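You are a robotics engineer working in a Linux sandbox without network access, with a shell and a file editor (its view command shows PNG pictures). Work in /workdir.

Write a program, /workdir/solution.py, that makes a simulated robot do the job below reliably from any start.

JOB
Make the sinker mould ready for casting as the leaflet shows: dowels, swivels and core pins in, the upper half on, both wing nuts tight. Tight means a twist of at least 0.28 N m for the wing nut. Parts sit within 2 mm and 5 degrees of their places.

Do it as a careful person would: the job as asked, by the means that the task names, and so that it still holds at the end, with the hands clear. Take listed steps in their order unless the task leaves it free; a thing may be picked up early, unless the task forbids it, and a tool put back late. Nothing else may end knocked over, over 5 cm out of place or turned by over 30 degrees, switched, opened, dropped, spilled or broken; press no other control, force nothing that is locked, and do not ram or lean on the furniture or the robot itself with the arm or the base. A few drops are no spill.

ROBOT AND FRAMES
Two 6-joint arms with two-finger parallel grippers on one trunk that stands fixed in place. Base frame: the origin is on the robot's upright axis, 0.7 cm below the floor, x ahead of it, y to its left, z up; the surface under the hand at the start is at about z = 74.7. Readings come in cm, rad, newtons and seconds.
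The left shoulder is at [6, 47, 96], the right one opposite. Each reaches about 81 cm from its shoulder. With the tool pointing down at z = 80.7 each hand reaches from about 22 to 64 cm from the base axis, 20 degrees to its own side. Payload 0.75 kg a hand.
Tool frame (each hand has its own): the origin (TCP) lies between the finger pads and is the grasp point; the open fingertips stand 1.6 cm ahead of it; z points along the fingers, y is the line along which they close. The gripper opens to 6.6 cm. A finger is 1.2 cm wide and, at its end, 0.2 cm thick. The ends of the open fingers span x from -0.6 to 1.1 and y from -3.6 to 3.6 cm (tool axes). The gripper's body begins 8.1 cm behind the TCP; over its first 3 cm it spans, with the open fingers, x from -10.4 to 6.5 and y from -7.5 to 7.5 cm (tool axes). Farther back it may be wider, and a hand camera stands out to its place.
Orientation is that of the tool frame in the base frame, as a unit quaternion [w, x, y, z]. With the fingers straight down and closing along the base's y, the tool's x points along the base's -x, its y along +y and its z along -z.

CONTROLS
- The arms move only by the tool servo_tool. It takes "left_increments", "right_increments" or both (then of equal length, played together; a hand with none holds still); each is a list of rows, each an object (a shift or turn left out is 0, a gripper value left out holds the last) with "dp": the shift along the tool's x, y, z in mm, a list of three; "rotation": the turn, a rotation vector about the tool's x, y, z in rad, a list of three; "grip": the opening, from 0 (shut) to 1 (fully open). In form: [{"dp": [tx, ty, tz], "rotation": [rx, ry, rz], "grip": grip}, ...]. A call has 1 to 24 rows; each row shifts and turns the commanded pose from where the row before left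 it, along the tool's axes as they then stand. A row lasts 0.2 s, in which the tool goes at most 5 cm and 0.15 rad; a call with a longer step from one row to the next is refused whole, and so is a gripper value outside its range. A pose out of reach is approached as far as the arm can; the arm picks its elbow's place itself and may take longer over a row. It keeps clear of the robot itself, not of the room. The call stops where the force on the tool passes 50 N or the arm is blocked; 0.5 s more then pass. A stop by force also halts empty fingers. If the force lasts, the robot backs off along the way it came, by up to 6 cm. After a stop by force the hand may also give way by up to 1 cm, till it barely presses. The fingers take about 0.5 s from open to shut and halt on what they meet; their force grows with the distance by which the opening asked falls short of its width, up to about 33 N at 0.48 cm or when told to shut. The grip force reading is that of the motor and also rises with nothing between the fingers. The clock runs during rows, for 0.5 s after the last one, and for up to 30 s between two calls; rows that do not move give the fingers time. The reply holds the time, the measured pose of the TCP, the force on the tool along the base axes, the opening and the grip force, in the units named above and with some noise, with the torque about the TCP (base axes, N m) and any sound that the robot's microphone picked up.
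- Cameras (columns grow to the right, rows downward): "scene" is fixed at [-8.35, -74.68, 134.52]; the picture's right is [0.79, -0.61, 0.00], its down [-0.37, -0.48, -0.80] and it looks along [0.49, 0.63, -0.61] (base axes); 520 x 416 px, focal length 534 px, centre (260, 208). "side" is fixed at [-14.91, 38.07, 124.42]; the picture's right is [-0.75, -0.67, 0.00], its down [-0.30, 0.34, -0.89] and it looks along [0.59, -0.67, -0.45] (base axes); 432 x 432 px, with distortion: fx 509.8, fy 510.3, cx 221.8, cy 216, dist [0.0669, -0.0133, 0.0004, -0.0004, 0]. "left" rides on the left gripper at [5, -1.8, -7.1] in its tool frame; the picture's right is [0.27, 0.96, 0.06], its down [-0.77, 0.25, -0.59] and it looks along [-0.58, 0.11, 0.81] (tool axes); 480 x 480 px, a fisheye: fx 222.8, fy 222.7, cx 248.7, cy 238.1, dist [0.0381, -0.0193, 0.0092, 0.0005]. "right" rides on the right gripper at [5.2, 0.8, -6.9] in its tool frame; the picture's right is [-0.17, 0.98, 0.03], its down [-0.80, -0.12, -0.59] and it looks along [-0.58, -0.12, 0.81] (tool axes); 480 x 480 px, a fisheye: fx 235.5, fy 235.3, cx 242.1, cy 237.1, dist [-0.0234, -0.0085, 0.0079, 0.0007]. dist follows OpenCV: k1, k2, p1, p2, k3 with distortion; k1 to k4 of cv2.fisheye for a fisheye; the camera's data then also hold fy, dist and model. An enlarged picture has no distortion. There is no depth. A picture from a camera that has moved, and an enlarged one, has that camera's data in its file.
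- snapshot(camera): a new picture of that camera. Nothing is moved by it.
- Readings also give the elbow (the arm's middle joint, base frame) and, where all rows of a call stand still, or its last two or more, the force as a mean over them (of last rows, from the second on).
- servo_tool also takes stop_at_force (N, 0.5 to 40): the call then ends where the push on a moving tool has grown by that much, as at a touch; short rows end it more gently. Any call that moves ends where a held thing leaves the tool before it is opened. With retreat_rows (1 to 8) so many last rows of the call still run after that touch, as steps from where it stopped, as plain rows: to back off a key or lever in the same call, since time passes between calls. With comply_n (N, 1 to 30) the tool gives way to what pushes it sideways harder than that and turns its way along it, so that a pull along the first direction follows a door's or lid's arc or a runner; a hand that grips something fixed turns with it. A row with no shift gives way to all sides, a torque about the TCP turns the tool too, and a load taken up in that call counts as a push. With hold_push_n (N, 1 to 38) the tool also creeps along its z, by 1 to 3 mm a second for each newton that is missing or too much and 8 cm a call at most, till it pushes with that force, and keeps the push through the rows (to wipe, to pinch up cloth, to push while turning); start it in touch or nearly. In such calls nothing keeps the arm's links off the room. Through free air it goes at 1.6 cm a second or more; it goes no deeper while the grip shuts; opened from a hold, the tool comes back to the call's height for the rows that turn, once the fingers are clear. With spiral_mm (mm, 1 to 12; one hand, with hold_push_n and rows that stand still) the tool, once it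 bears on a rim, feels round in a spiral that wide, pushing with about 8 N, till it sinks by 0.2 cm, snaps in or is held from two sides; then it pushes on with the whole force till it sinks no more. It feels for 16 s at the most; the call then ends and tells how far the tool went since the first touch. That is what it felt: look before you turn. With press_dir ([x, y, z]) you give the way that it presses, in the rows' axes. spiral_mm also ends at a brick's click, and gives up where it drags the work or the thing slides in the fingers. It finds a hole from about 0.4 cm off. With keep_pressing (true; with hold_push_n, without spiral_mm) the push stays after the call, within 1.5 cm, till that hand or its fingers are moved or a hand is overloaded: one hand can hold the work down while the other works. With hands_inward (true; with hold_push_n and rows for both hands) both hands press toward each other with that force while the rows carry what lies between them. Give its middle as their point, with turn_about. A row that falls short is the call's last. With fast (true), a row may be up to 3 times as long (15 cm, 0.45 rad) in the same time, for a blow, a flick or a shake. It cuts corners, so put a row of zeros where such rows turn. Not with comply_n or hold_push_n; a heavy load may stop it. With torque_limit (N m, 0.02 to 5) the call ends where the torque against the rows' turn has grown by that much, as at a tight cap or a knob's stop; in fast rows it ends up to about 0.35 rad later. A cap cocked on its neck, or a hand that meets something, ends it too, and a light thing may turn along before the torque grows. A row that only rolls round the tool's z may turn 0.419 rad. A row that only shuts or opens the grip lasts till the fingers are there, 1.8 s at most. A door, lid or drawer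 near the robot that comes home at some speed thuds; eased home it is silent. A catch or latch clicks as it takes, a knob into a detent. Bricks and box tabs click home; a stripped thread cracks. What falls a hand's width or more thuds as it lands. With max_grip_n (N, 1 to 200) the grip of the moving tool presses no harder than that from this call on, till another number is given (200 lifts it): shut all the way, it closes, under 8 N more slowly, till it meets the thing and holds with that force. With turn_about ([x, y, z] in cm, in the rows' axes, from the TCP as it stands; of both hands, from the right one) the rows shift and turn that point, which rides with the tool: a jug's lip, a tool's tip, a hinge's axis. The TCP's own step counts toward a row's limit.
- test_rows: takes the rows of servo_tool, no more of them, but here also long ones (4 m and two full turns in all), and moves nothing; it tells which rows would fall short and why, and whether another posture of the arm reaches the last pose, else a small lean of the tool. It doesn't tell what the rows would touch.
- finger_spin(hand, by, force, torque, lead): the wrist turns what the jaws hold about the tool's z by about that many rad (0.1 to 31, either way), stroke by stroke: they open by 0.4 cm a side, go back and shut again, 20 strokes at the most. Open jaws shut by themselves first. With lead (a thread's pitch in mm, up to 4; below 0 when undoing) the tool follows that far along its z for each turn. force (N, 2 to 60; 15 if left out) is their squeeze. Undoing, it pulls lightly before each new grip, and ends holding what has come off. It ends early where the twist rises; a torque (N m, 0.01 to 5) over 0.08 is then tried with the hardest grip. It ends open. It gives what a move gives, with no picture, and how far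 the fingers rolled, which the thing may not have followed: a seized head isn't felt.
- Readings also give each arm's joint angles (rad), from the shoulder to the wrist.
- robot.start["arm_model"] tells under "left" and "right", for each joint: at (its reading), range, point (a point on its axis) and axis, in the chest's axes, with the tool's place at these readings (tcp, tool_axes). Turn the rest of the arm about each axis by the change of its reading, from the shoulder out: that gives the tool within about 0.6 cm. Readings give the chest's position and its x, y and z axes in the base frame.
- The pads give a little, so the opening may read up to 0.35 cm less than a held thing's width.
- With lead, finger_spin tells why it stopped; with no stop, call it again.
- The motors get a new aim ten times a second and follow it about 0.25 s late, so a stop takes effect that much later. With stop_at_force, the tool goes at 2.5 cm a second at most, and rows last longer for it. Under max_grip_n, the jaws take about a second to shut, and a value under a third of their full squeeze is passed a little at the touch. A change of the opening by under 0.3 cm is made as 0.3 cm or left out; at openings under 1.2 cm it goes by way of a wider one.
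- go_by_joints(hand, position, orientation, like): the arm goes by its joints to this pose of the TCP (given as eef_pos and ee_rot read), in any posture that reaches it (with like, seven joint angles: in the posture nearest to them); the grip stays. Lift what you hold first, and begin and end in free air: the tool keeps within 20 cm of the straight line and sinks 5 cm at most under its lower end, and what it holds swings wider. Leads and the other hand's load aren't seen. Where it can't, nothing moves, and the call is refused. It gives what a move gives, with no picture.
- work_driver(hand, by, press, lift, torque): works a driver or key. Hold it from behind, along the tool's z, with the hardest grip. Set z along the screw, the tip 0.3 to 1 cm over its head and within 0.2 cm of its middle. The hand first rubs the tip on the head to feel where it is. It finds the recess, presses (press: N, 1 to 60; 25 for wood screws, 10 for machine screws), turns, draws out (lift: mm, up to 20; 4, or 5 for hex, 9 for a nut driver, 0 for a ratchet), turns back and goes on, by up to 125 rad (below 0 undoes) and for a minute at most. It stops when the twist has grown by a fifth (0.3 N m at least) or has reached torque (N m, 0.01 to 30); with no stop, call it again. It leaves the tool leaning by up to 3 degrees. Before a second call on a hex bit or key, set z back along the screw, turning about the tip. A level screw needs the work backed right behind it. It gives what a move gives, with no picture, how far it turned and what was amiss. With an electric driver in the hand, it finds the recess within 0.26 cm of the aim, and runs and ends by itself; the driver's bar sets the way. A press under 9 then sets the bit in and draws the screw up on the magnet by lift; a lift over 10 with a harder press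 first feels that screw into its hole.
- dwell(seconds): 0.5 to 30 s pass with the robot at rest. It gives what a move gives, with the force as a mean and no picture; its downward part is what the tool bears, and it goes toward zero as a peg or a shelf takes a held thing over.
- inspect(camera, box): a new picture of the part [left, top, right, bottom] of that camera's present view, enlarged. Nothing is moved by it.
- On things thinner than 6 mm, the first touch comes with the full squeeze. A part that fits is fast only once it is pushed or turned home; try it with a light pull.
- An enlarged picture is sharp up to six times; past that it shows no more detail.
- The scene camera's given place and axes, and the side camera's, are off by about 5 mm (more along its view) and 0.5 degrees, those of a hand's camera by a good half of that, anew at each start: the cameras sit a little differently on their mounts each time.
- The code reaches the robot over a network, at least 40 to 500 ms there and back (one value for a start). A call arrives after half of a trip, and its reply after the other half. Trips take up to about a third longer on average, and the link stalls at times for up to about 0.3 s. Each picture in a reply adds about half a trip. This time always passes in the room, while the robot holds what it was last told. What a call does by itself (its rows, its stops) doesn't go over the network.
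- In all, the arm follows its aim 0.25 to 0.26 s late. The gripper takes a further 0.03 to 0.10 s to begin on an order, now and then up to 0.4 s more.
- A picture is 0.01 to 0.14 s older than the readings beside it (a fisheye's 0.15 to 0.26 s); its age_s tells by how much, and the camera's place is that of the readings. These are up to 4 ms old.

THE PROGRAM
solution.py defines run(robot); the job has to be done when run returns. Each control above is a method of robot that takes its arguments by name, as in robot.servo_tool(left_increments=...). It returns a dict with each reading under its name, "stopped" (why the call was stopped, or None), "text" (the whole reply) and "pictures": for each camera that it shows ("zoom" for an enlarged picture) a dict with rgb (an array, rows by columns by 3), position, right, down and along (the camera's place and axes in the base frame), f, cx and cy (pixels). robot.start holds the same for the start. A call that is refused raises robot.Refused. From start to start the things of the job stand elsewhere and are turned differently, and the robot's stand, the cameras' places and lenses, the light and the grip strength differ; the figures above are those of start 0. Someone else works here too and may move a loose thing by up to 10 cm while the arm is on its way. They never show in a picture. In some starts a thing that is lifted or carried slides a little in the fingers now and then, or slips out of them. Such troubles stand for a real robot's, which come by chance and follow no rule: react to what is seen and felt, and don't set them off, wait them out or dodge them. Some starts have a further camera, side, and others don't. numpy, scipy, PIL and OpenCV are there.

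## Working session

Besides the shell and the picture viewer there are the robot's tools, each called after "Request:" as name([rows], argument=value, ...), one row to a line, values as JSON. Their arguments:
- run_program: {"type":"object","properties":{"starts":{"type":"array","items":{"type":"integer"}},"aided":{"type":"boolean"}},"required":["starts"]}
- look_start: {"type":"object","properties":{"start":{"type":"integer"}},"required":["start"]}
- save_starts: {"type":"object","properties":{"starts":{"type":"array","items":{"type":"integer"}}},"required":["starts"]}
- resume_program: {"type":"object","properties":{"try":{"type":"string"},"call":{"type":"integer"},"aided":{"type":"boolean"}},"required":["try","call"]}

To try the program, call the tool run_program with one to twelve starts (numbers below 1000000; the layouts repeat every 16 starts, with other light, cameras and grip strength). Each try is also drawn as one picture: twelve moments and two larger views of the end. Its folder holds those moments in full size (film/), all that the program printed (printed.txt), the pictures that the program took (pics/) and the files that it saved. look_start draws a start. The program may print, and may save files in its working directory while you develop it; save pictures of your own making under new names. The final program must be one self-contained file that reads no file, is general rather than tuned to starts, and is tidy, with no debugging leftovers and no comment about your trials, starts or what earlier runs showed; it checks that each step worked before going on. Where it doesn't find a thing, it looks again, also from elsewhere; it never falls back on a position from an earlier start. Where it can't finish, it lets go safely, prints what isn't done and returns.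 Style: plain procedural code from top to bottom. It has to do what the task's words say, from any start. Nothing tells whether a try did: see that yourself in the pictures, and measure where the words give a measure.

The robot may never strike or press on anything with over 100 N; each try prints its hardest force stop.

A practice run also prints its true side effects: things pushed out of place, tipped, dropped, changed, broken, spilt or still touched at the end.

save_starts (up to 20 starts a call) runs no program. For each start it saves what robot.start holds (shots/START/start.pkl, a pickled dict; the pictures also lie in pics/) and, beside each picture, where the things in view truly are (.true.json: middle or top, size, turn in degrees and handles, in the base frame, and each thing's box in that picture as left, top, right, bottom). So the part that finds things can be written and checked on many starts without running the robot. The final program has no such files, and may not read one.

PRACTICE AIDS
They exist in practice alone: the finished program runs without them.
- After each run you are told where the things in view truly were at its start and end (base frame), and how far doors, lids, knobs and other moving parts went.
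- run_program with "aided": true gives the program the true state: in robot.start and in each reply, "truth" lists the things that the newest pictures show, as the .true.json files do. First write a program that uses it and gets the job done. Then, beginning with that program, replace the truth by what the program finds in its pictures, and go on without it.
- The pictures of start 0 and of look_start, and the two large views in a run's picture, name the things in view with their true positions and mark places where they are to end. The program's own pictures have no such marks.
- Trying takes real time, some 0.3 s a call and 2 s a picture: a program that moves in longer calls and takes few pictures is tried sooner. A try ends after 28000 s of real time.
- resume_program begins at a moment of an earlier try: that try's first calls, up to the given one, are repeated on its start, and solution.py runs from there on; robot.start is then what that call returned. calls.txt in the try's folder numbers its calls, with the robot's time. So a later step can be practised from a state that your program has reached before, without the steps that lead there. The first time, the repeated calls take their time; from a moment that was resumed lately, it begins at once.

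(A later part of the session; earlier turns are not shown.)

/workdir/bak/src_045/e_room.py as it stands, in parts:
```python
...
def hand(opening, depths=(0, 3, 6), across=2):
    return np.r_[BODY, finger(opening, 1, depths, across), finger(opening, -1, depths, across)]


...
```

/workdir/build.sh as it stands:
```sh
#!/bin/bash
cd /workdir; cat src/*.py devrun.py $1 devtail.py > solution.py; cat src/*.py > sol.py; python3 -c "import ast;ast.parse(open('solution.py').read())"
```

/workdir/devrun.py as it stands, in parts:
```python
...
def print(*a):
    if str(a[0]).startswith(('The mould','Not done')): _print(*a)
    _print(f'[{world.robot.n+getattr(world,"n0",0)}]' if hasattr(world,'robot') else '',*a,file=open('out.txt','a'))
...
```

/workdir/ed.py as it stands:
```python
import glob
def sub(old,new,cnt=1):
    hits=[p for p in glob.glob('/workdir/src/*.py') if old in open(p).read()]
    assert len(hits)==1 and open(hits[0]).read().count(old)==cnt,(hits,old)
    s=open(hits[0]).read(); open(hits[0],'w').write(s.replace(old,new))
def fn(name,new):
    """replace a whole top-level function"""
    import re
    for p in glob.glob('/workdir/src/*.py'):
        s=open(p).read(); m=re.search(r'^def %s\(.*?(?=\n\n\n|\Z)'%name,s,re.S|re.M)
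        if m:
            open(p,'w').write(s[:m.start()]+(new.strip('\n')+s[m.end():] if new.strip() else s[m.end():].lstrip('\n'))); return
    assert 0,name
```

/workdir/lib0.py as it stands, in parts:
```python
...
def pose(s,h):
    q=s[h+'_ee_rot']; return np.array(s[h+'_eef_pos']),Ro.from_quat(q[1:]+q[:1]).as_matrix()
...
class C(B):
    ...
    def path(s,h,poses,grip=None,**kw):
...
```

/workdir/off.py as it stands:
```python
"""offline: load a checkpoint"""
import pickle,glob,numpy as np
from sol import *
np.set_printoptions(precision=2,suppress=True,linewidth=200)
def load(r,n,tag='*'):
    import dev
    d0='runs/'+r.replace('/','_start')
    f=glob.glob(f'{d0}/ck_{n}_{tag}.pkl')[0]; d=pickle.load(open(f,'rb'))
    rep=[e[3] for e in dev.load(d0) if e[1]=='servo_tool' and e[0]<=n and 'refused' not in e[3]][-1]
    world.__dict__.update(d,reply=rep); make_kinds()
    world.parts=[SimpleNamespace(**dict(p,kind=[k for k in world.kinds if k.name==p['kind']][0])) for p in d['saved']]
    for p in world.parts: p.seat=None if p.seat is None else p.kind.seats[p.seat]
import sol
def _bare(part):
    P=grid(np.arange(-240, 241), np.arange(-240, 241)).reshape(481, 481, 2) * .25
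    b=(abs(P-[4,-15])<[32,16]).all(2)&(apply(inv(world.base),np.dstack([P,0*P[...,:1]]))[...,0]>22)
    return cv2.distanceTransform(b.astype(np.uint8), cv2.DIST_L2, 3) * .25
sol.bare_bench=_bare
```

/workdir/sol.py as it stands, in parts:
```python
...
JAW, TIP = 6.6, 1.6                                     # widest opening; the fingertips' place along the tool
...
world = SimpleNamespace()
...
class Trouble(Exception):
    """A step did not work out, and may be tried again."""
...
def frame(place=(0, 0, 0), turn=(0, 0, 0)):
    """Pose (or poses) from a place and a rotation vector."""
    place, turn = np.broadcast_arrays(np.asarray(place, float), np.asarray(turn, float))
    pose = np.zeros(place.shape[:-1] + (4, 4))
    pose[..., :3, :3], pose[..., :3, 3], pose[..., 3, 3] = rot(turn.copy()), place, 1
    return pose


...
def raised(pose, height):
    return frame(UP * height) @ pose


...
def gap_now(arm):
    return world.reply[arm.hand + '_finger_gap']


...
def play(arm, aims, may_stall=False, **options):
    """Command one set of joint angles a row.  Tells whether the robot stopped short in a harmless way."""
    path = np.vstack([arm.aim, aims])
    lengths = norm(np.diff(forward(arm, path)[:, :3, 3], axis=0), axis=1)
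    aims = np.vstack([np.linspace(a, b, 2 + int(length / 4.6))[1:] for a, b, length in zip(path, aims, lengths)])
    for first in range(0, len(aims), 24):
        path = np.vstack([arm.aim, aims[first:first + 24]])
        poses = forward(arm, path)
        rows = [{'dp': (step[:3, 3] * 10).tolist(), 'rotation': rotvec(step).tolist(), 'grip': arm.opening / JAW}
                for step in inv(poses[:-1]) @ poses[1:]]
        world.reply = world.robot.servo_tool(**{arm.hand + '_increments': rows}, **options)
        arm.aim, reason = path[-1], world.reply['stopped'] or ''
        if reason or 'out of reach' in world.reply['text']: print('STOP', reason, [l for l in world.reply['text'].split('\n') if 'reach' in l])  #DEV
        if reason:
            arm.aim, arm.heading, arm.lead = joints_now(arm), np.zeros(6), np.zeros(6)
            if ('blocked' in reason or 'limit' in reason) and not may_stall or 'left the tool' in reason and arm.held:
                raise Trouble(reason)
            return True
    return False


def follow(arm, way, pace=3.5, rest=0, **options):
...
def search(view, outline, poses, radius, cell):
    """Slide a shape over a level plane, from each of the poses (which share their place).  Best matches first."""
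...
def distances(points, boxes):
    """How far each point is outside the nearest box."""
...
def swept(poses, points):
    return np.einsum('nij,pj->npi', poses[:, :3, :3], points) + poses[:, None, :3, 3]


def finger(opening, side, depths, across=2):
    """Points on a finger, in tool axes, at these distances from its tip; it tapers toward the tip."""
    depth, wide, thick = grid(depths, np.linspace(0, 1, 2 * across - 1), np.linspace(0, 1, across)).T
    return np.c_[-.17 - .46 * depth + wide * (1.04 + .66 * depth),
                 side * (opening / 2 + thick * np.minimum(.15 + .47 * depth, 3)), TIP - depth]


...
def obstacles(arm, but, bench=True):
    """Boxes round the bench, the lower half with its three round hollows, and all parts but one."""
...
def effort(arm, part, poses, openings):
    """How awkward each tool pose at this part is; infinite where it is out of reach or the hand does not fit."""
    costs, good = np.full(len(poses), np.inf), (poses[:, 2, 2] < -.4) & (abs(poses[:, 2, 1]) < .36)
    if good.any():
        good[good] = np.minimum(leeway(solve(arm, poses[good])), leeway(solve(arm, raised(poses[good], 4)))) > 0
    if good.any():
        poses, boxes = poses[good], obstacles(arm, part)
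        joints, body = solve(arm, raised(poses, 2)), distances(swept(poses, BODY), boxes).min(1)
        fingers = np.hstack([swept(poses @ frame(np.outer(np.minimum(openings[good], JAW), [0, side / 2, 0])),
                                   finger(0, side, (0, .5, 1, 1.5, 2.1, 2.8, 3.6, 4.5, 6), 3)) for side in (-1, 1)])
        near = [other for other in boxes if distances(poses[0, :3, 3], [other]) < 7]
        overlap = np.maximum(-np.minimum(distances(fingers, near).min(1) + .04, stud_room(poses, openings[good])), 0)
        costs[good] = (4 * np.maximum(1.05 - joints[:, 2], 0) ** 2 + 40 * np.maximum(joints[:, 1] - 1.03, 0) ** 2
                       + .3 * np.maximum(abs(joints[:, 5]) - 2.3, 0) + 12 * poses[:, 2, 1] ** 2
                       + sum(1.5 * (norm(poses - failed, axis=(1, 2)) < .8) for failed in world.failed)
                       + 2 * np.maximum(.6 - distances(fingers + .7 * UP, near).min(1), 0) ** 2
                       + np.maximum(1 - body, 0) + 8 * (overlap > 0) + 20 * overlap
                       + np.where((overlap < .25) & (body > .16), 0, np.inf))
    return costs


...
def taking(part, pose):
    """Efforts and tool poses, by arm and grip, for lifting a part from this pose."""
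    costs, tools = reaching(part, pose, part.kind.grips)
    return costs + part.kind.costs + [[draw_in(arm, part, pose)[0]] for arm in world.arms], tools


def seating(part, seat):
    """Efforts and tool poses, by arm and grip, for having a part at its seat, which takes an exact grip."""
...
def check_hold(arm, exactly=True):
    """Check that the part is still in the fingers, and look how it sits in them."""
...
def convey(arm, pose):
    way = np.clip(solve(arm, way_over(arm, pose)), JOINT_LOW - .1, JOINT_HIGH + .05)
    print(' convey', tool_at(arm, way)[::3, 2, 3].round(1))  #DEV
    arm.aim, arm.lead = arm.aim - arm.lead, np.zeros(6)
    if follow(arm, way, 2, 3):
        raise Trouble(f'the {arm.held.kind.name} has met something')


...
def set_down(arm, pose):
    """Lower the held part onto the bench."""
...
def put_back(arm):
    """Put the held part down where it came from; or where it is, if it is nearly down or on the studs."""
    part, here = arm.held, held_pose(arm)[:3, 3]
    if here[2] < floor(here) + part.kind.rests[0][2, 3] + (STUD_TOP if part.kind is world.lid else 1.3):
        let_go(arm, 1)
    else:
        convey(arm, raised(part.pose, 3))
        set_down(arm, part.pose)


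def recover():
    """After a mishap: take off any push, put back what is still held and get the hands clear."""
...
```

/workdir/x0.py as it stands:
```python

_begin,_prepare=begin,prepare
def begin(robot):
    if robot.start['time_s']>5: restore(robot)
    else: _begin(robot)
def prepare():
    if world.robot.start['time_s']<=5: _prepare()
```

```bash
cd /workdir && cat > tmp/c2.py <<'EOF'
import sys; sys.path.insert(0,'/workdir')
from off import *
runs=pickle.load(open('tmp/runs16.pkl','rb'))
def ov(arm,part,poses,openings,depths,across):
    boxes=obstacles(arm,part)
    fingers = np.hstack([swept(poses @ frame(np.outer(np.minimum(openings, JAW), [0, side / 2, 0])),finger(0, side, depths, across)) for side in (-1, 1)])
    return -distances(fingers,boxes).min(1)
for i in (8,10,12,14,15):
    load(*runs[i],'dow'); world.failed=[]
    for withd in (0,1):
      if withd:
        for p,s in zip([p for p in world.parts if p.kind is world.dowel],world.dowel.seats): p.pose=s; p.seat=s
      for p in world.parts:
        if p.kind in (world.lid,world.dowel) or taking(p,p.pose)[0].min()<2: continue
        k=p.kind; P=((p.pose@k.turns)[:,None]@k.grips).reshape(-1,4,4); O=np.resize(k.openings,len(P)); C=np.resize(k.costs,len(P)); W=np.resize(k.widths,len(P))
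        rows=[]
        for arm in world.arms:
            c=effort(arm,p,P,O); g=np.flatnonzero(c<99)
            if not len(g): continue
            a=ov(arm,p,P[g],O[g],(0, .5, 1, 1.5, 2.1, 2.8, 3.6, 4.5, 6),3); b=ov(arm,p,P[g],O[g],np.arange(0,6.1,.3),3); d=ov(arm,p,P[g],O[g],np.arange(0,8,.05),5)
            for j,x,y,z in zip(g,a,b,d): rows.append((c[j]+C[j],arm.hand[0],W[j],O[j],np.degrees(np.arccos(-P[j,2,2])),x,y,z))
        f=lambda r:'%.1f %s w%.1f o%.1f t%.0f ov %.2f %.2f %.2f'%r
        print(i,'dowels' if withd else '',k.name,p.pose[:2,3],len(rows)); print('    by cost:',' | '.join(f(r) for r in sorted(rows)[:3])); print('    by true:',' | '.join(f(r) for r in sorted(rows,key=lambda r:r[-1])[:3]))
EOF
python3 tmp/c2.py
```

```text
8  swivel [-4.55  7.93] 1
    by cost: 11.9 l w4.2 o4.9 t36 ov 0.16 0.16 0.18
    by true: 11.9 l w4.2 o4.9 t36 ov 0.16 0.16 0.18
8 dowels swivel [-4.55  7.93] 1
    by cost: 11.9 l w4.2 o4.9 t36 ov 0.16 0.16 0.18
    by true: 11.9 l w4.2 o4.9 t36 ov 0.16 0.16 0.18
10  swivel [-7.28  5.39] 6
    by cost: 2.3 l w1.2 o1.8 t30 ov -0.10 -0.10 -0.10 | 2.5 l w1.2 o1.8 t24 ov -0.10 -0.10 -0.10 | 3.4 l w0.8 o2.6 t24 ov -0.09 -0.09 -0.09
    by true: 14.8 l w1.2 o1.8 t30 ov -0.10 -0.10 -0.10 | 2.3 l w1.2 o1.8 t30 ov -0.10 -0.10 -0.10 | 2.5 l w1.2 o1.8 t24 ov -0.10 -0.10 -0.10
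10 dowels swivel [-7.28  5.39] 6
    by cost: 2.3 l w1.2 o1.8 t30 ov -0.10 -0.10 -0.10 | 2.5 l w1.2 o1.8 t24 ov -0.10 -0.10 -0.10 | 3.4 l w0.8 o2.6 t24 ov -0.09 -0.09 -0.09
    by true: 14.8 l w1.2 o1.8 t30 ov -0.10 -0.10 -0.10 | 2.3 l w1.2 o1.8 t30 ov -0.10 -0.10 -0.10 | 2.5 l w1.2 o1.8 t24 ov -0.10 -0.10 -0.10
12  swivel [2.44 5.53] 17
    by cost: 3.7 r w0.9 o1.7 t36 ov -0.22 -0.01 0.03 | 4.0 r w0.9 o1.7 t30 ov -0.02 0.11 0.14 | 4.1 r w0.9 o1.7 t30 ov -0.24 -0.13 -0.12
    by true: 4.1 r w0.9 o1.7 t30 ov -0.24 -0.13 -0.12 | 3.7 r w0.9 o1.7 t36 ov -0.22 -0.01 0.03 | 9.6 r w0.9 o1.9 t30 ov -0.10 0.10 0.11
12  wing nut [-6.78  6.19] 7
    by cost: 4.1 l w0.3 o1.8 t42 ov -0.05 -0.05 0.06 | 4.1 l w0.3 o1.8 t45 ov 0.03 0.03 0.03 | 4.5 l w0.3 o1.8 t45 ov -0.01 -0.04 -0.00
    by true: 4.5 l w0.3 o1.8 t45 ov -0.01 -0.04 -0.00 | 4.1 l w0.3 o1.8 t45 ov 0.03 0.03 0.03 | 4.1 l w0.3 o1.8 t42 ov -0.05 -0.05 0.06
12 dowels swivel [2.44 5.53] 17
    by cost: 3.7 r w0.9 o1.7 t36 ov -0.22 -0.01 0.03 | 4.0 r w0.9 o1.7 t30 ov -0.02 0.11 0.20 | 4.1 r w0.9 o1.7 t30 ov -0.24 -0.13 -0.12
    by true: 4.1 r w0.9 o1.7 t30 ov -0.24 -0.13 -0.12 | 3.7 r w0.9 o1.7 t36 ov -0.22 -0.01 0.03 | 9.6 r w0.9 o1.9 t30 ov -0.10 0.10 0.11
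12 dowels wing nut [-6.78  6.19] 7
    by cost: 4.1 l w0.3 o1.8 t42 ov -0.05 -0.05 0.06 | 4.1 l w0.3 o1.8 t45 ov 0.03 0.03 0.03 | 4.5 l w0.3 o1.8 t45 ov -0.01 -0.04 -0.00
    by true: 4.5 l w0.3 o1.8 t45 ov -0.01 -0.04 -0.00 | 4.1 l w0.3 o1.8 t45 ov 0.03 0.03 0.03 | 4.1 l w0.3 o1.8 t42 ov -0.05 -0.05 0.06
14  core pin [-5.32  5.2 ] 7
    by cost: 5.1 l w0.3 o0.9 t42 ov 0.04 0.22 0.22 | 13.5 l w0.3 o0.9 t45 ov 0.05 0.23 0.31 | 15.2 l w0.3 o0.9 t31 ov 0.14 0.14 0.19
    by true: 15.2 l w0.3 o0.9 t31 ov 0.14 0.14 0.19 | 5.1 l w0.3 o0.9 t42 ov 0.04 0.22 0.22 | 13.5 l w0.3 o0.9 t45 ov 0.05 0.23 0.31
14 dowels core pin [-5.32  5.2 ] 6
    by cost: 5.1 l w0.3 o0.9 t42 ov 0.04 0.22 0.22 | 13.5 l w0.3 o0.9 t45 ov 0.05 0.23 0.31 | 15.2 l w0.3 o0.9 t31 ov 0.14 0.14 0.19
    by true: 15.2 l w0.3 o0.9 t31 ov 0.14 0.14 0.19 | 5.1 l w0.3 o0.9 t42 ov 0.04 0.22 0.22 | 13.5 l w0.3 o0.9 t45 ov 0.05 0.23 0.31
15  wing nut [6.21 4.5 ] 125
    by cost: 2.8 r w0.3 o1.3 t18 ov -0.16 -0.13 -0.04 | 2.8 r w0.3 o1.3 t24 ov -0.04 -0.04 0.04 | 3.0 r w0.3 o1.3 t18 ov 0.01 0.01 0.11
    by true: 3.8 r w0.3 o1.8 t51 ov -0.55 -0.55 -0.55 | 3.7 r w0.3 o1.8 t48 ov -0.55 -0.56 -0.55 | 3.6 r w0.3 o1.8 t45 ov -0.54 -0.55 -0.54
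15 dowels wing nut [6.21 4.5 ] 122
    by cost: 2.8 r w0.3 o1.3 t18 ov -0.16 -0.13 -0.04 | 2.8 r w0.3 o1.3 t24 ov -0.04 -0.04 0.04 | 3.0 r w0.3 o1.3 t18 ov 0.01 0.03 0.11
    by true: 3.8 r w0.3 o1.8 t51 ov -0.55 -0.55 -0.55 | 3.7 r w0.3 o1.8 t48 ov -0.55 -0.56 -0.55 | 3.6 r w0.3 o1.8 t45 ov -0.54 -0.55 -0.54
```

```bash
cd /workdir && cat > tmp/c3.py <<'EOF'
import sys; sys.path.insert(0,'/workdir')
from off import *
import inspect,time
runs=pickle.load(open('tmp/runs16.pkl','rb'))
old=sol.effort
src=inspect.getsource(old).replace("(0, .5, 1, 1.5, 2.1, 2.8, 3.6, 4.5, 6)","np.linspace(0, 6, 21)").replace("overlap < .25","overlap < .35")
exec(src,sol.__dict__); new=sol.effort
T=[0,0]
for i in sorted(runs):
    load(*runs[i],'dow'); world.failed=[]; o=[]
    for k in world.kinds:
        ps=[p for p in world.parts if p.kind is k]
        for p,seat in zip(ps,k.seats):
            r=[]
            for j,f in enumerate((old,new)):
                sol.effort=f; t=time.time(); s=seating(p,seat)[0]; tk=taking(p,p.pose)[0]; r.append((s,tk)); T[j]+=time.time()-t
            a,b=[(s+tk).min() for s,tk in r]; n=[(s<5).sum() for s,tk in r]; m=[tk.min() for s,tk in r]
            if abs(min(a,99)-min(b,99))>.2 or n[0]!=n[1] or abs(m[0]-m[1])>.2: o.append('%s %.1f>%.1f n%d>%d t%.1f>%.1f'%(k.name[0],a,b,*n,*m))
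            p.pose=seat if k is not world.nut else raised(seat,-1.3); p.seat=seat
    print(i,' | '.join(o),flush=True)
print(T)
EOF
python3 tmp/c3.py
```

```text
0 s 0.0>0.0 n156>150 t0.0>0.0 | s 0.1>0.1 n108>104 t0.0>0.0 | c 0.0>0.0 n150>148 t0.0>0.0
1 d 0.7>0.7 n35>34 t0.0>0.0 | s 0.0>0.0 n128>126 t0.0>0.0 | s 0.1>0.1 n214>209 t0.1>0.1 | c 1.4>1.4 n212>211 t0.0>0.0 | c 0.3>0.3 n228>226 t0.0>0.0
2 d 0.9>0.9 n37>31 t0.7>0.7 | s 0.1>0.1 n139>138 t0.0>0.0 | c 0.7>0.7 n200>199 t0.0>0.0 | c 0.1>0.1 n200>202 t0.0>0.0
3 d 12.8>23.7 n8>4 t0.2>0.2 | s 0.7>0.7 n71>67 t0.1>0.1 | s 5.4>5.4 n66>61 t0.0>0.0 | c 4.8>4.8 n108>107 t0.0>0.0 | c 3.5>3.5 n147>148 t1.5>1.5
4 s 0.3>0.3 n123>118 t0.0>0.0 | w 1.3>1.4 n72>72 t0.3>0.8
5 d 0.0>0.0 n39>38 t0.0>0.0 | s 0.1>0.1 n138>131 t0.0>0.0 | s 0.4>0.4 n151>143 t0.3>0.3 | c 0.7>0.7 n182>181 t0.0>0.0 | c 0.1>0.1 n186>183 t0.0>0.0
6 s 0.1>0.1 n116>114 t0.0>0.0
Still running in the background as job /tmp/bash_jobs.1000/10ff5bc72c0d (pid 13329).
```

```bash
cat /tmp/bash_jobs.1000/10ff5bc72c0d/stdout | tail -11; top -bn1 | head -12; free -m
```

```text
2 d 0.9>0.9 n37>31 t0.7>0.7 | s 0.1>0.1 n139>138 t0.0>0.0 | c 0.7>0.7 n200>199 t0.0>0.0 | c 0.1>0.1 n200>202 t0.0>0.0
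3 d 12.8>23.7 n8>4 t0.2>0.2 | s 0.7>0.7 n71>67 t0.1>0.1 | s 5.4>5.4 n66>61 t0.0>0.0 | c 4.8>4.8 n108>107 t0.0>0.0 | c 3.5>3.5 n147>148 t1.5>1.5
4 s 0.3>0.3 n123>118 t0.0>0.0 | w 1.3>1.4 n72>72 t0.3>0.8
5 d 0.0>0.0 n39>38 t0.0>0.0 | s 0.1>0.1 n138>131 t0.0>0.0 | s 0.4>0.4 n151>143 t0.3>0.3 | c 0.7>0.7 n182>181 t0.0>0.0 | c 0.1>0.1 n186>183 t0.0>0.0
6 s 0.1>0.1 n116>114 t0.0>0.0
7 s 0.0>0.0 n105>103 t0.0>0.0 | c 0.0>0.0 n158>156 t0.0>0.0 | c 0.0>0.0 n163>162 t0.0>0.0
8 d 0.2>0.2 n12>8 t0.0>0.0 | s 0.3>0.3 n101>94 t0.0>0.0 | s inf>inf n106>99 t11.9>12.0 | c 1.1>1.1 n156>155 t0.0>0.0 | c 0.3>0.3 n172>171 t0.0>0.0
9 d 0.0>0.0 n39>36 t0.0>0.0 | s 1.0>1.0 n131>129 t0.0>0.0 | s 0.5>0.5 n195>192 t0.0>0.0 | c 0.9>0.9 n228>226 t0.0>0.0
10 d 0.1>0.1 n18>17 t0.0>0.0 | s 0.2>0.2 n120>112 t0.0>0.0 | s 4.6>4.6 n150>141 t2.3>2.3 | c 0.1>0.1 n160>159 t0.0>0.0 | c 0.3>0.3 n193>188 t0.0>0.0
11 s 0.2>0.2 n170>169 t0.2>0.2 | c 4.1>4.1 n158>157 t0.0>0.0 | c 1.3>1.3 n229>227 t0.0>0.0
12 d 0.4>0.5 n19>15 t0.0>0.0 | s 9.9>10.6 n104>104 t3.7>3.7 | s 4.8>4.8 n79>76 t0.4>0.4 | c 0.1>0.1 n168>169 t0.0>0.0
top - 06:11:49 up 13:31,  0 users,  load average: 1.44, 1.11, 0.97
Tasks: 85 total, 2 running, 83 sleep, 0 d-sleep, 0 stopped, 0 zombie
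%Cpu(s): 47.5 us,  5.0 sy,  0.0 ni, 45.0 id,  0.0 wa,  0.0 hi,  0.0 si,  2.5 st 
MiB Mem :   3984.7 total,   2929.3 free,    982.2 used,    354.3 buff/cache     
MiB Swap:      0.0 total,      0.0 free,      0.0 used.   3002.6 avail Mem 

  PID USER      PR  NI    VIRT    RES    SHR S  %CPU  %MEM     TIME+ COMMAND
13332 agent     20   0  948412 548284  50820 R  94.1  13.4  19:44.74 python3.13
    1 root      10 -10   67920  14844  10020 S   0.0   0.4   4:58.76 process_a+
    2 root      20   0       0      0      0 S   0.0   0.0   0:00.01 kthreadd
    3 root      20   0       0      0      0 S   0.0   0.0   0:00.00 pool_work+
    4 root       0 -20       0      0      0 I   0.0   0.0   0:00.00 kworker/R+
               total        used        free      shared  buff/cache   available
Mem:            3984         982        2929          13         354        3002
Swap:              0           0           0
```

```bash
kill -- -$(cat /tmp/bash_jobs.1000/10ff5bc72c0d/pid); cd /workdir && cat > tmp/e.py <<'EOF'
import sys; sys.path.insert(0,'/workdir')
from ed import *
sub("""        world.reply = world.robot.servo_tool(**{arm.hand + '_increments': rows}, **options)
""","""        gap = gap_now(arm)
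        world.reply = world.robot.servo_tool(**{arm.hand + '_increments': rows}, **options)
""")
sub("""                raise Trouble(reason)
            return True
""","""                raise Trouble(reason)
            return True
        if arm.held and gap_now(arm) < gap - .5:
            raise Trouble(f'the {arm.held.kind.name} has slid in the fingers')
""")
sub("""        convey(arm, raised(part.pose, 3))
        set_down(arm, part.pose)
""","""        convey(arm, raised(part.pose, 3))
        with suppress(Trouble):
            check_hold(arm)
        set_down(arm, part.pose)
""")
EOF
python3 tmp/e.py; cat > tmp/t.py <<'EOF'
import glob,re,sys
for f in sorted(glob.glob(f'runs/{sys.argv[1]}_*/out.txt')):
    o=[];cur=None
    for l in open(f):
        if 'PLAN wing' in l and 'final' in l: o.append('\n   N:')
        if ' rolled ' in l: o.append('.')
        m=re.search(r' (twist|back) .*\] (\S+) (\S+)$',l)
        if m: o.append((' ' if m[1]=='twist' else ' b')+str(round(float(m[2])*100)))
    print(f[5:-8],''.join(o))
EOF
python3 tmp/t.py 048
```

```text
048_start104 
   N:........... 36 46 68 b29 b6 b-1 b-2 b-1 b0
   N:........... 32 20 37 45 33 30 b41 b-9 b2 b-6. 54 b13 b-3 b-2 b5 b-1
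048_start108 
   N:.......... 23 24 47 b4 b-1 b-5 b12 b-8. 65 b16 b-2 b-6 b-2 b-4 b1
   N:.......... 26 7 b-5 b-4 b2. 38 54 b12 b10 b-3 b0 b1
048_start35 
   N:............ 33 47 64 b20 b2 b-2 b0 b-2 b1
   N:............ 1 b-4 b-2 b-3. 36 52 b11 b0 b0 b-3 b-5
048_start38 
   N:.......... 45 54 76 b24 b1 b1 b-2 b-3 b2
   N:.............. b-5 b1 b-7. 40 56 b21 b3 b0 b5 b-1
048_start39 
   N:.......... 51 b0 b-2 b-6 b-1 b-1. 41 79 b40 b3 b0 b1 b1 b-1
   N:
048_start41 
   N:.......... 3 47 71 b30 b7 b0 b-4 b5 b-3
   N:
   N:.......... 36 40 61 b24 b4 b-4 b2 b0 b-2
048_start42 
   N:........... 35 43 57 b5 b-10 b0 b-3 b-1
   N:........... 37 46 58 b8 b-2 b-2 b-3 b-1
048_start46 
   N:............ 52 33 83 b45 b4 b1 b-1 b-4 b0 b-3
   N:............ b21 b1 b-5. 1 55 b0 b-3 b2 b1 b2
048_start47 
   N:.............. 33 53 71 b19 b-1 b-2 b0 b0 b0
   N:.............. 38 59 b14 b1 b-1 b-6 b-2
048_start51 
   N:
   N:.. 9..... 4.. 5 7.. 7 b-10 b-3 b-2.. 32 41 53 b20 b4 b4 b-1 b1
   N:
   N:.. 12........ 23 b11 b7 b-3 b-1.. 21 47 b13 b7 b5 b-3 b1. 10 b3 b8 b-6. 43 b11 b-4 b3 b-5 b-1
048_start56 
   N:........... 51 65 b19 b1 b-5 b-1 b-1 b-1
   N:........... 21 49 67 b1 b2 b-2 b-1 b-5 b1
048_start60 
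   N:
   N:.......... 33 51 b2 b-2 b0 b3 b0. 53 b6 b-2 b-2 b-1 b0
   N:.......... 4 42 58 b25 b4 b-3 b3 b2bash: kill: (-13329) - No such process
```

```bash
cd /workdir && grep -v settle runs/048_start51/out.txt | tail -36 | cut -c1-170; grep -v settle runs/048_start104/out.txt | tail -24 | cut -c1-170
```

```text
[1188]   back 1.176 [ 0.   -1.3   1.7  -0.06 -0.08  0.1 ] 0.11 2.35
[1189]   back 1.098 [ 1.5   1.   -2.9  -0.14  0.04  0.06] 0.07 2.27
[1190]   back 1.028 [ 0.3   0.5   0.    0.06 -0.07 -0.03] -0.03 2.19
[1191]   back 0.944 [ 2.5   3.   -0.7   0.03 -0.06 -0.02] -0.01 2.13
[1193]  nut [ 0.039 -0.022  1.941] 118 0.77
[1199]   rolled -2.74 2.913 [ 0.155 -0.055  0.167] [-4.2  -3.6   0.    0.    0.    0.07] 2.11
[1202]  nut [ 0.039 -0.016  1.844] 14 0.73
[1205] STOP stopped in row 22 (right hand): the torque grew by the amount asked; the commanded pose is now the measured one []
[1205]   rolled -0.95 1.115 [ 0.476 -0.08  -0.509] [0.7  0.6  6.4  0.01 0.03 0.03] 2.27
[1206]   twist 1.234 [ 0.548 -0.192 -0.518] [-2.9  -3.   -1.9  -0.14 -0.08  0.22] 0.21 2.43
[1207]   twist 1.347 [ 0.627 -0.243 -0.536] [-2.3  -3.1   1.2  -0.13 -0.18  0.47] 0.47 2.57
[1208]   back 1.319 [ 0.   -1.4  -3.2  -0.22  0.04  0.12] 0.13 2.51
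[1209]   back 1.253 [ 2.1   0.6  -3.3  -0.17  0.07  0.06] 0.07 2.4
[1210]   back 1.173 [ 2.4   2.   -2.2  -0.15  0.04  0.04] 0.05 2.27
[1211]   back 1.108 [-0.1   0.6  -1.    0.07 -0.07 -0.03] -0.03 2.21
[1212]   back 1.021 [ 4.    3.2   0.3   0.01  0.01 -0.01] 0.01 2.16
[1214]  nut [ 0.049 -0.019  1.791] 103 0.74
[1218] STOP stopped in row 18 (right hand): the torque grew by the amount asked; the commanded pose is now the measured one []
[1218]   rolled -2.47 -0.838 [-0.598 -0.545 -0.05 ] [-0.5   1.   -0.5   0.02 -0.03  0.  ] 2.13
[1219]   twist -0.707 [-0.686 -0.513  0.025] [ 3.9   3.    0.1  -0.06 -0.01  0.14] 0.1 2.21
[1220]   back -0.766 [-0.1  -0.1  -0.8   0.07 -0.11  0.03] 0.03 2.16
[1221] STOP stopped in row 1 (right hand): the held thing left the tool; the commanded pose is now the measured one []
[1221]   back -0.771 [ 2.1   1.6  -3.7   0.04  0.01  0.1 ] 0.08 2.05
[1222]   back -0.852 [ 1.    1.2   4.2  -0.17 -0.13 -0.05] -0.06 1.97
[1224]  nut [-0.     0.018  1.693] 59 0.6
[1227] STOP stopped in row 9 (right hand): the torque grew by the amount asked; the commanded pose is now the measured one []
[1227]   rolled -1.71 -0.915 [-0.249  0.132 -0.103] [ 0.7   0.3  -0.7  -0.02  0.06  0.11] 2.19
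[1228]   twist -0.815 [-0.298  0.135 -0.086] [-1.   -1.1  -0.8  -0.24 -0.19  0.43] 0.43 2.27
[1229]   back -0.848 [ 0.5   1.1   1.6  -0.08  0.01  0.11] 0.11 2.19
[1230] STOP stopped in row 2 (right hand): the held thing left the tool; the commanded pose is now the measured one []
[1230]   back -0.913 [ 0.2  -1.6   5.7   0.    0.05 -0.04] -0.04 2.16
[1231]   back -0.997 [-2.8  -1.4   1.7  -0.03  0.04  0.02] 0.03 2.16
[1232]   back -1.066 [ 1.9   1.9   6.3  -0.16  0.16 -0.04] -0.05 2.19
[1233]   back -1.152 [ 0.1   0.9   1.2  -0.02  0.13 -0.01] -0.01 2.16
[1234] The mould is ready for casting.
[1235] real 2923 cpu 331
[793] STOP stopped in row 12 (left hand): the torque grew by the amount asked; the commanded pose is now the measured one []
[793]   rolled -1.02 -0.023 [ 0.209 -0.15  -0.166] [ 0.1  -0.6   3.4   0.08  0.01  0.09] 2.15
[794]   twist -0.138 [ 0.189 -0.203 -0.158] [-3.3   2.4  -3.2  -0.05 -0.14  0.33] 0.32 2.17
[795]   twist -0.295 [ 0.14  -0.356 -0.124] [-4.7   4.5  -0.3   0.08  0.02  0.22] 0.2 2.23
[796]   twist -0.431 [ 0.029 -0.463 -0.173] [-6.4   5.1   8.8   0.14 -0.06  0.39] 0.37 2.3
[797]   twist -0.571 [-0.109 -0.535 -0.238] [-11.     9.6    9.8    0.04  -0.16   0.49] 0.45 2.33
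[798]   twist -0.73 [-0.371 -0.564 -0.302] [-11.3    8.9   10.7    0.01  -0.22   0.34] 0.33 2.33
[799]   twist -0.894 [-0.669 -0.562 -0.369] [-13.5   12.5    9.    -0.01  -0.07   0.28] 0.3 2.17
[800]   back -0.853 [-35.    28.    29.7    0.72  -1.     0.34] 0.41 2.2
[801]   back -0.784 [-0.1   1.3   2.7  -0.01 -0.1  -0.08] -0.09 2.12
[802] STOP stopped in row 2 (left hand): the held thing left the tool; the commanded pose is now the measured one []
[802]   back -0.773 [ 1.8  -1.6   0.2  -0.04 -0.03  0.02] 0.02 2.02
[803]   back -0.709 [ 1.7  -1.8  -0.3   0.03  0.09 -0.06] -0.06 2.02
[805]  nut [-0.028  0.098  1.931] 95 0.83
[813] STOP stopped in row 12 (left hand): the torque grew by the amount asked; the commanded pose is now the measured one []
[813]   rolled -0.67 -0.262 [0.117 0.343 0.669] [-1.9   1.    0.4  -0.01 -0.1   0.06] 2.05
[814]   twist -0.344 [0.138 0.406 0.652] [ 2.5  -2.4   6.1   0.1   0.08  0.54] 0.54 2.2
[815]   back -0.325 [ 2.8  -0.8   0.2   0.02  0.07  0.13] 0.13 2.12
[816]   back -0.26 [ 3.6  -2.2  -0.5   0.03  0.01 -0.02] -0.03 2.02
[817]   back -0.175 [ 3.3  -2.8  -0.2   0.02  0.03 -0.01] -0.02 2.0
[818]   back -0.098 [-2.5   3.6   0.9  -0.06 -0.03  0.04] 0.05 2.0
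[819]   back -0.012 [-0.1   0.2   1.3   0.06  0.06 -0.01] -0.01 2.0
[820] The mould is ready for casting.
[821] real 1967 cpu 179
```

```bash
cd /workdir && ./build.sh x0.py; ls runs/048_start39 | grep win; cat devtail.py | head -50; sed -n 586,592p runs/048_start39/calls.txt | cut -c1-150
```

```text
ck_472_win.pkl
ck_501_win.pkl
ck_589_win.pkl
ck_632_win.pkl
ck_636_win.pkl

_run=run
def run(robot):
    import traceback; t=_time.time()
    try: _run(_dev.Rec(robot))
    except SystemError: _print("CUT")
    except Exception: print(traceback.format_exc()); _print('CRASH',traceback.format_exc()[-300:])
    print('real',round(_time.time()-t),'cpu',round(_time.process_time()))
586 1333.8 s servo_tool
587 1335.2 s servo_tool
588 1336.4 s servo_tool
589 1338.0 s servo_tool
590 1362.3 s servo_tool
591 1362.6 s inspect
592 1365.1 s servo_tool
```

Request:
resume_program(try="048_start39", call=589, aided=true)

```text
start 39: the program ran to its end; ended at 1979 s after 269 calls; force stops 0; side effects: none; picture: runs/049_start39/film.png
truly, at the start (base frame, cm): upper mould half middle [46.9, 3.9, 74.1], turned 94.0 degrees; black dowel pin middle [31.9, -35.3, 74.7], turned 159.0 degrees; black dowel pin middle [43.3, -26.1, 75.3], turned 73.0 degrees; brass swivel middle [30.0, -24.1, 73.6], turned -149.0 degrees; brass swivel middle [32.6, -3.3, 73.6], turned -69.0 degrees; brass swivel middle [38.5, -52.4, 73.6], turned 16.0 degrees; red core pin middle [35.1, -19.4, 73.8], turned 149.0 degrees; red core pin middle [30.6, -61.7, 73.8], turned 139.0 degrees; wing nut middle [40.4, -10.8, 74.2], turned 61.0 degrees; wing nut middle [59.3, -15.5, 74.2], turned 83.0 degrees; dowel block middle [45.3, -43.3, 73.8], turned -147.0 degrees; leaflet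 middle [74.7, -26.7, 86.4], turned -106.0 degrees; silver thumb nut middle [55.1, 34.0, 74.0], turned -162.0 degrees
truly, at the end (base frame, cm): upper mould half middle [47.8, -23.2, 77.0], turned -105.0 degrees; black dowel pin middle [47.8, -31.2, 76.2], turned 179.0 degrees; black dowel pin middle [51.7, -16.3, 76.2], turned -169.0 degrees; brass swivel middle [45.8, -22.7, 76.1], turned -105.0 degrees; brass swivel middle [47.4, -16.8, 76.1], turned -105.0 degrees; brass swivel middle [44.2, -28.6, 76.1], turned 75.0 degrees; red core pin middle [46.8, -19.8, 76.0], turned -105.0 degrees; red core pin middle [45.2, -25.7, 76.0], turned -105.0 degrees; wing nut middle [45.4, -31.9, 79.0], turned -101.0 degrees; wing nut middle [50.3, -15.1, 79.8], turned -62.0 degrees; dowel block middle [45.3, -43.3, 73.8], turned -147.0 degrees; silver thumb nut middle [55.1, 34.0, 74.0], turned -162.0 degrees; red hook tin middle [18.6, -70.0, 74.0], turned -118.0 degrees; washer rest middle [64.9, 51.2, 73.8], turned -78.0 degrees; silver thumb nut middle [62.8, 31.3, 74.0], turned -79.0 degrees; blue jig pack middle [31.7, -79.5, 74.0], turned -28.0 degrees
truly, parts that move: white postal box inner wall turns from 90 (shut) to 0 (open) degrees: -0 at the start, -0 to -0 on the way, -0 at the end; white postal box wall top turns from 90 (shut) to 0 (open) degrees: -0 at the start, -0 to -0 on the way, -0 at the end; white postal box front wall turns from 90 (shut) to 0 (open) degrees: -0 at the start, -0 to -0 on the way, -0 at the end
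Not done: no loose wing nut is to be seen
```

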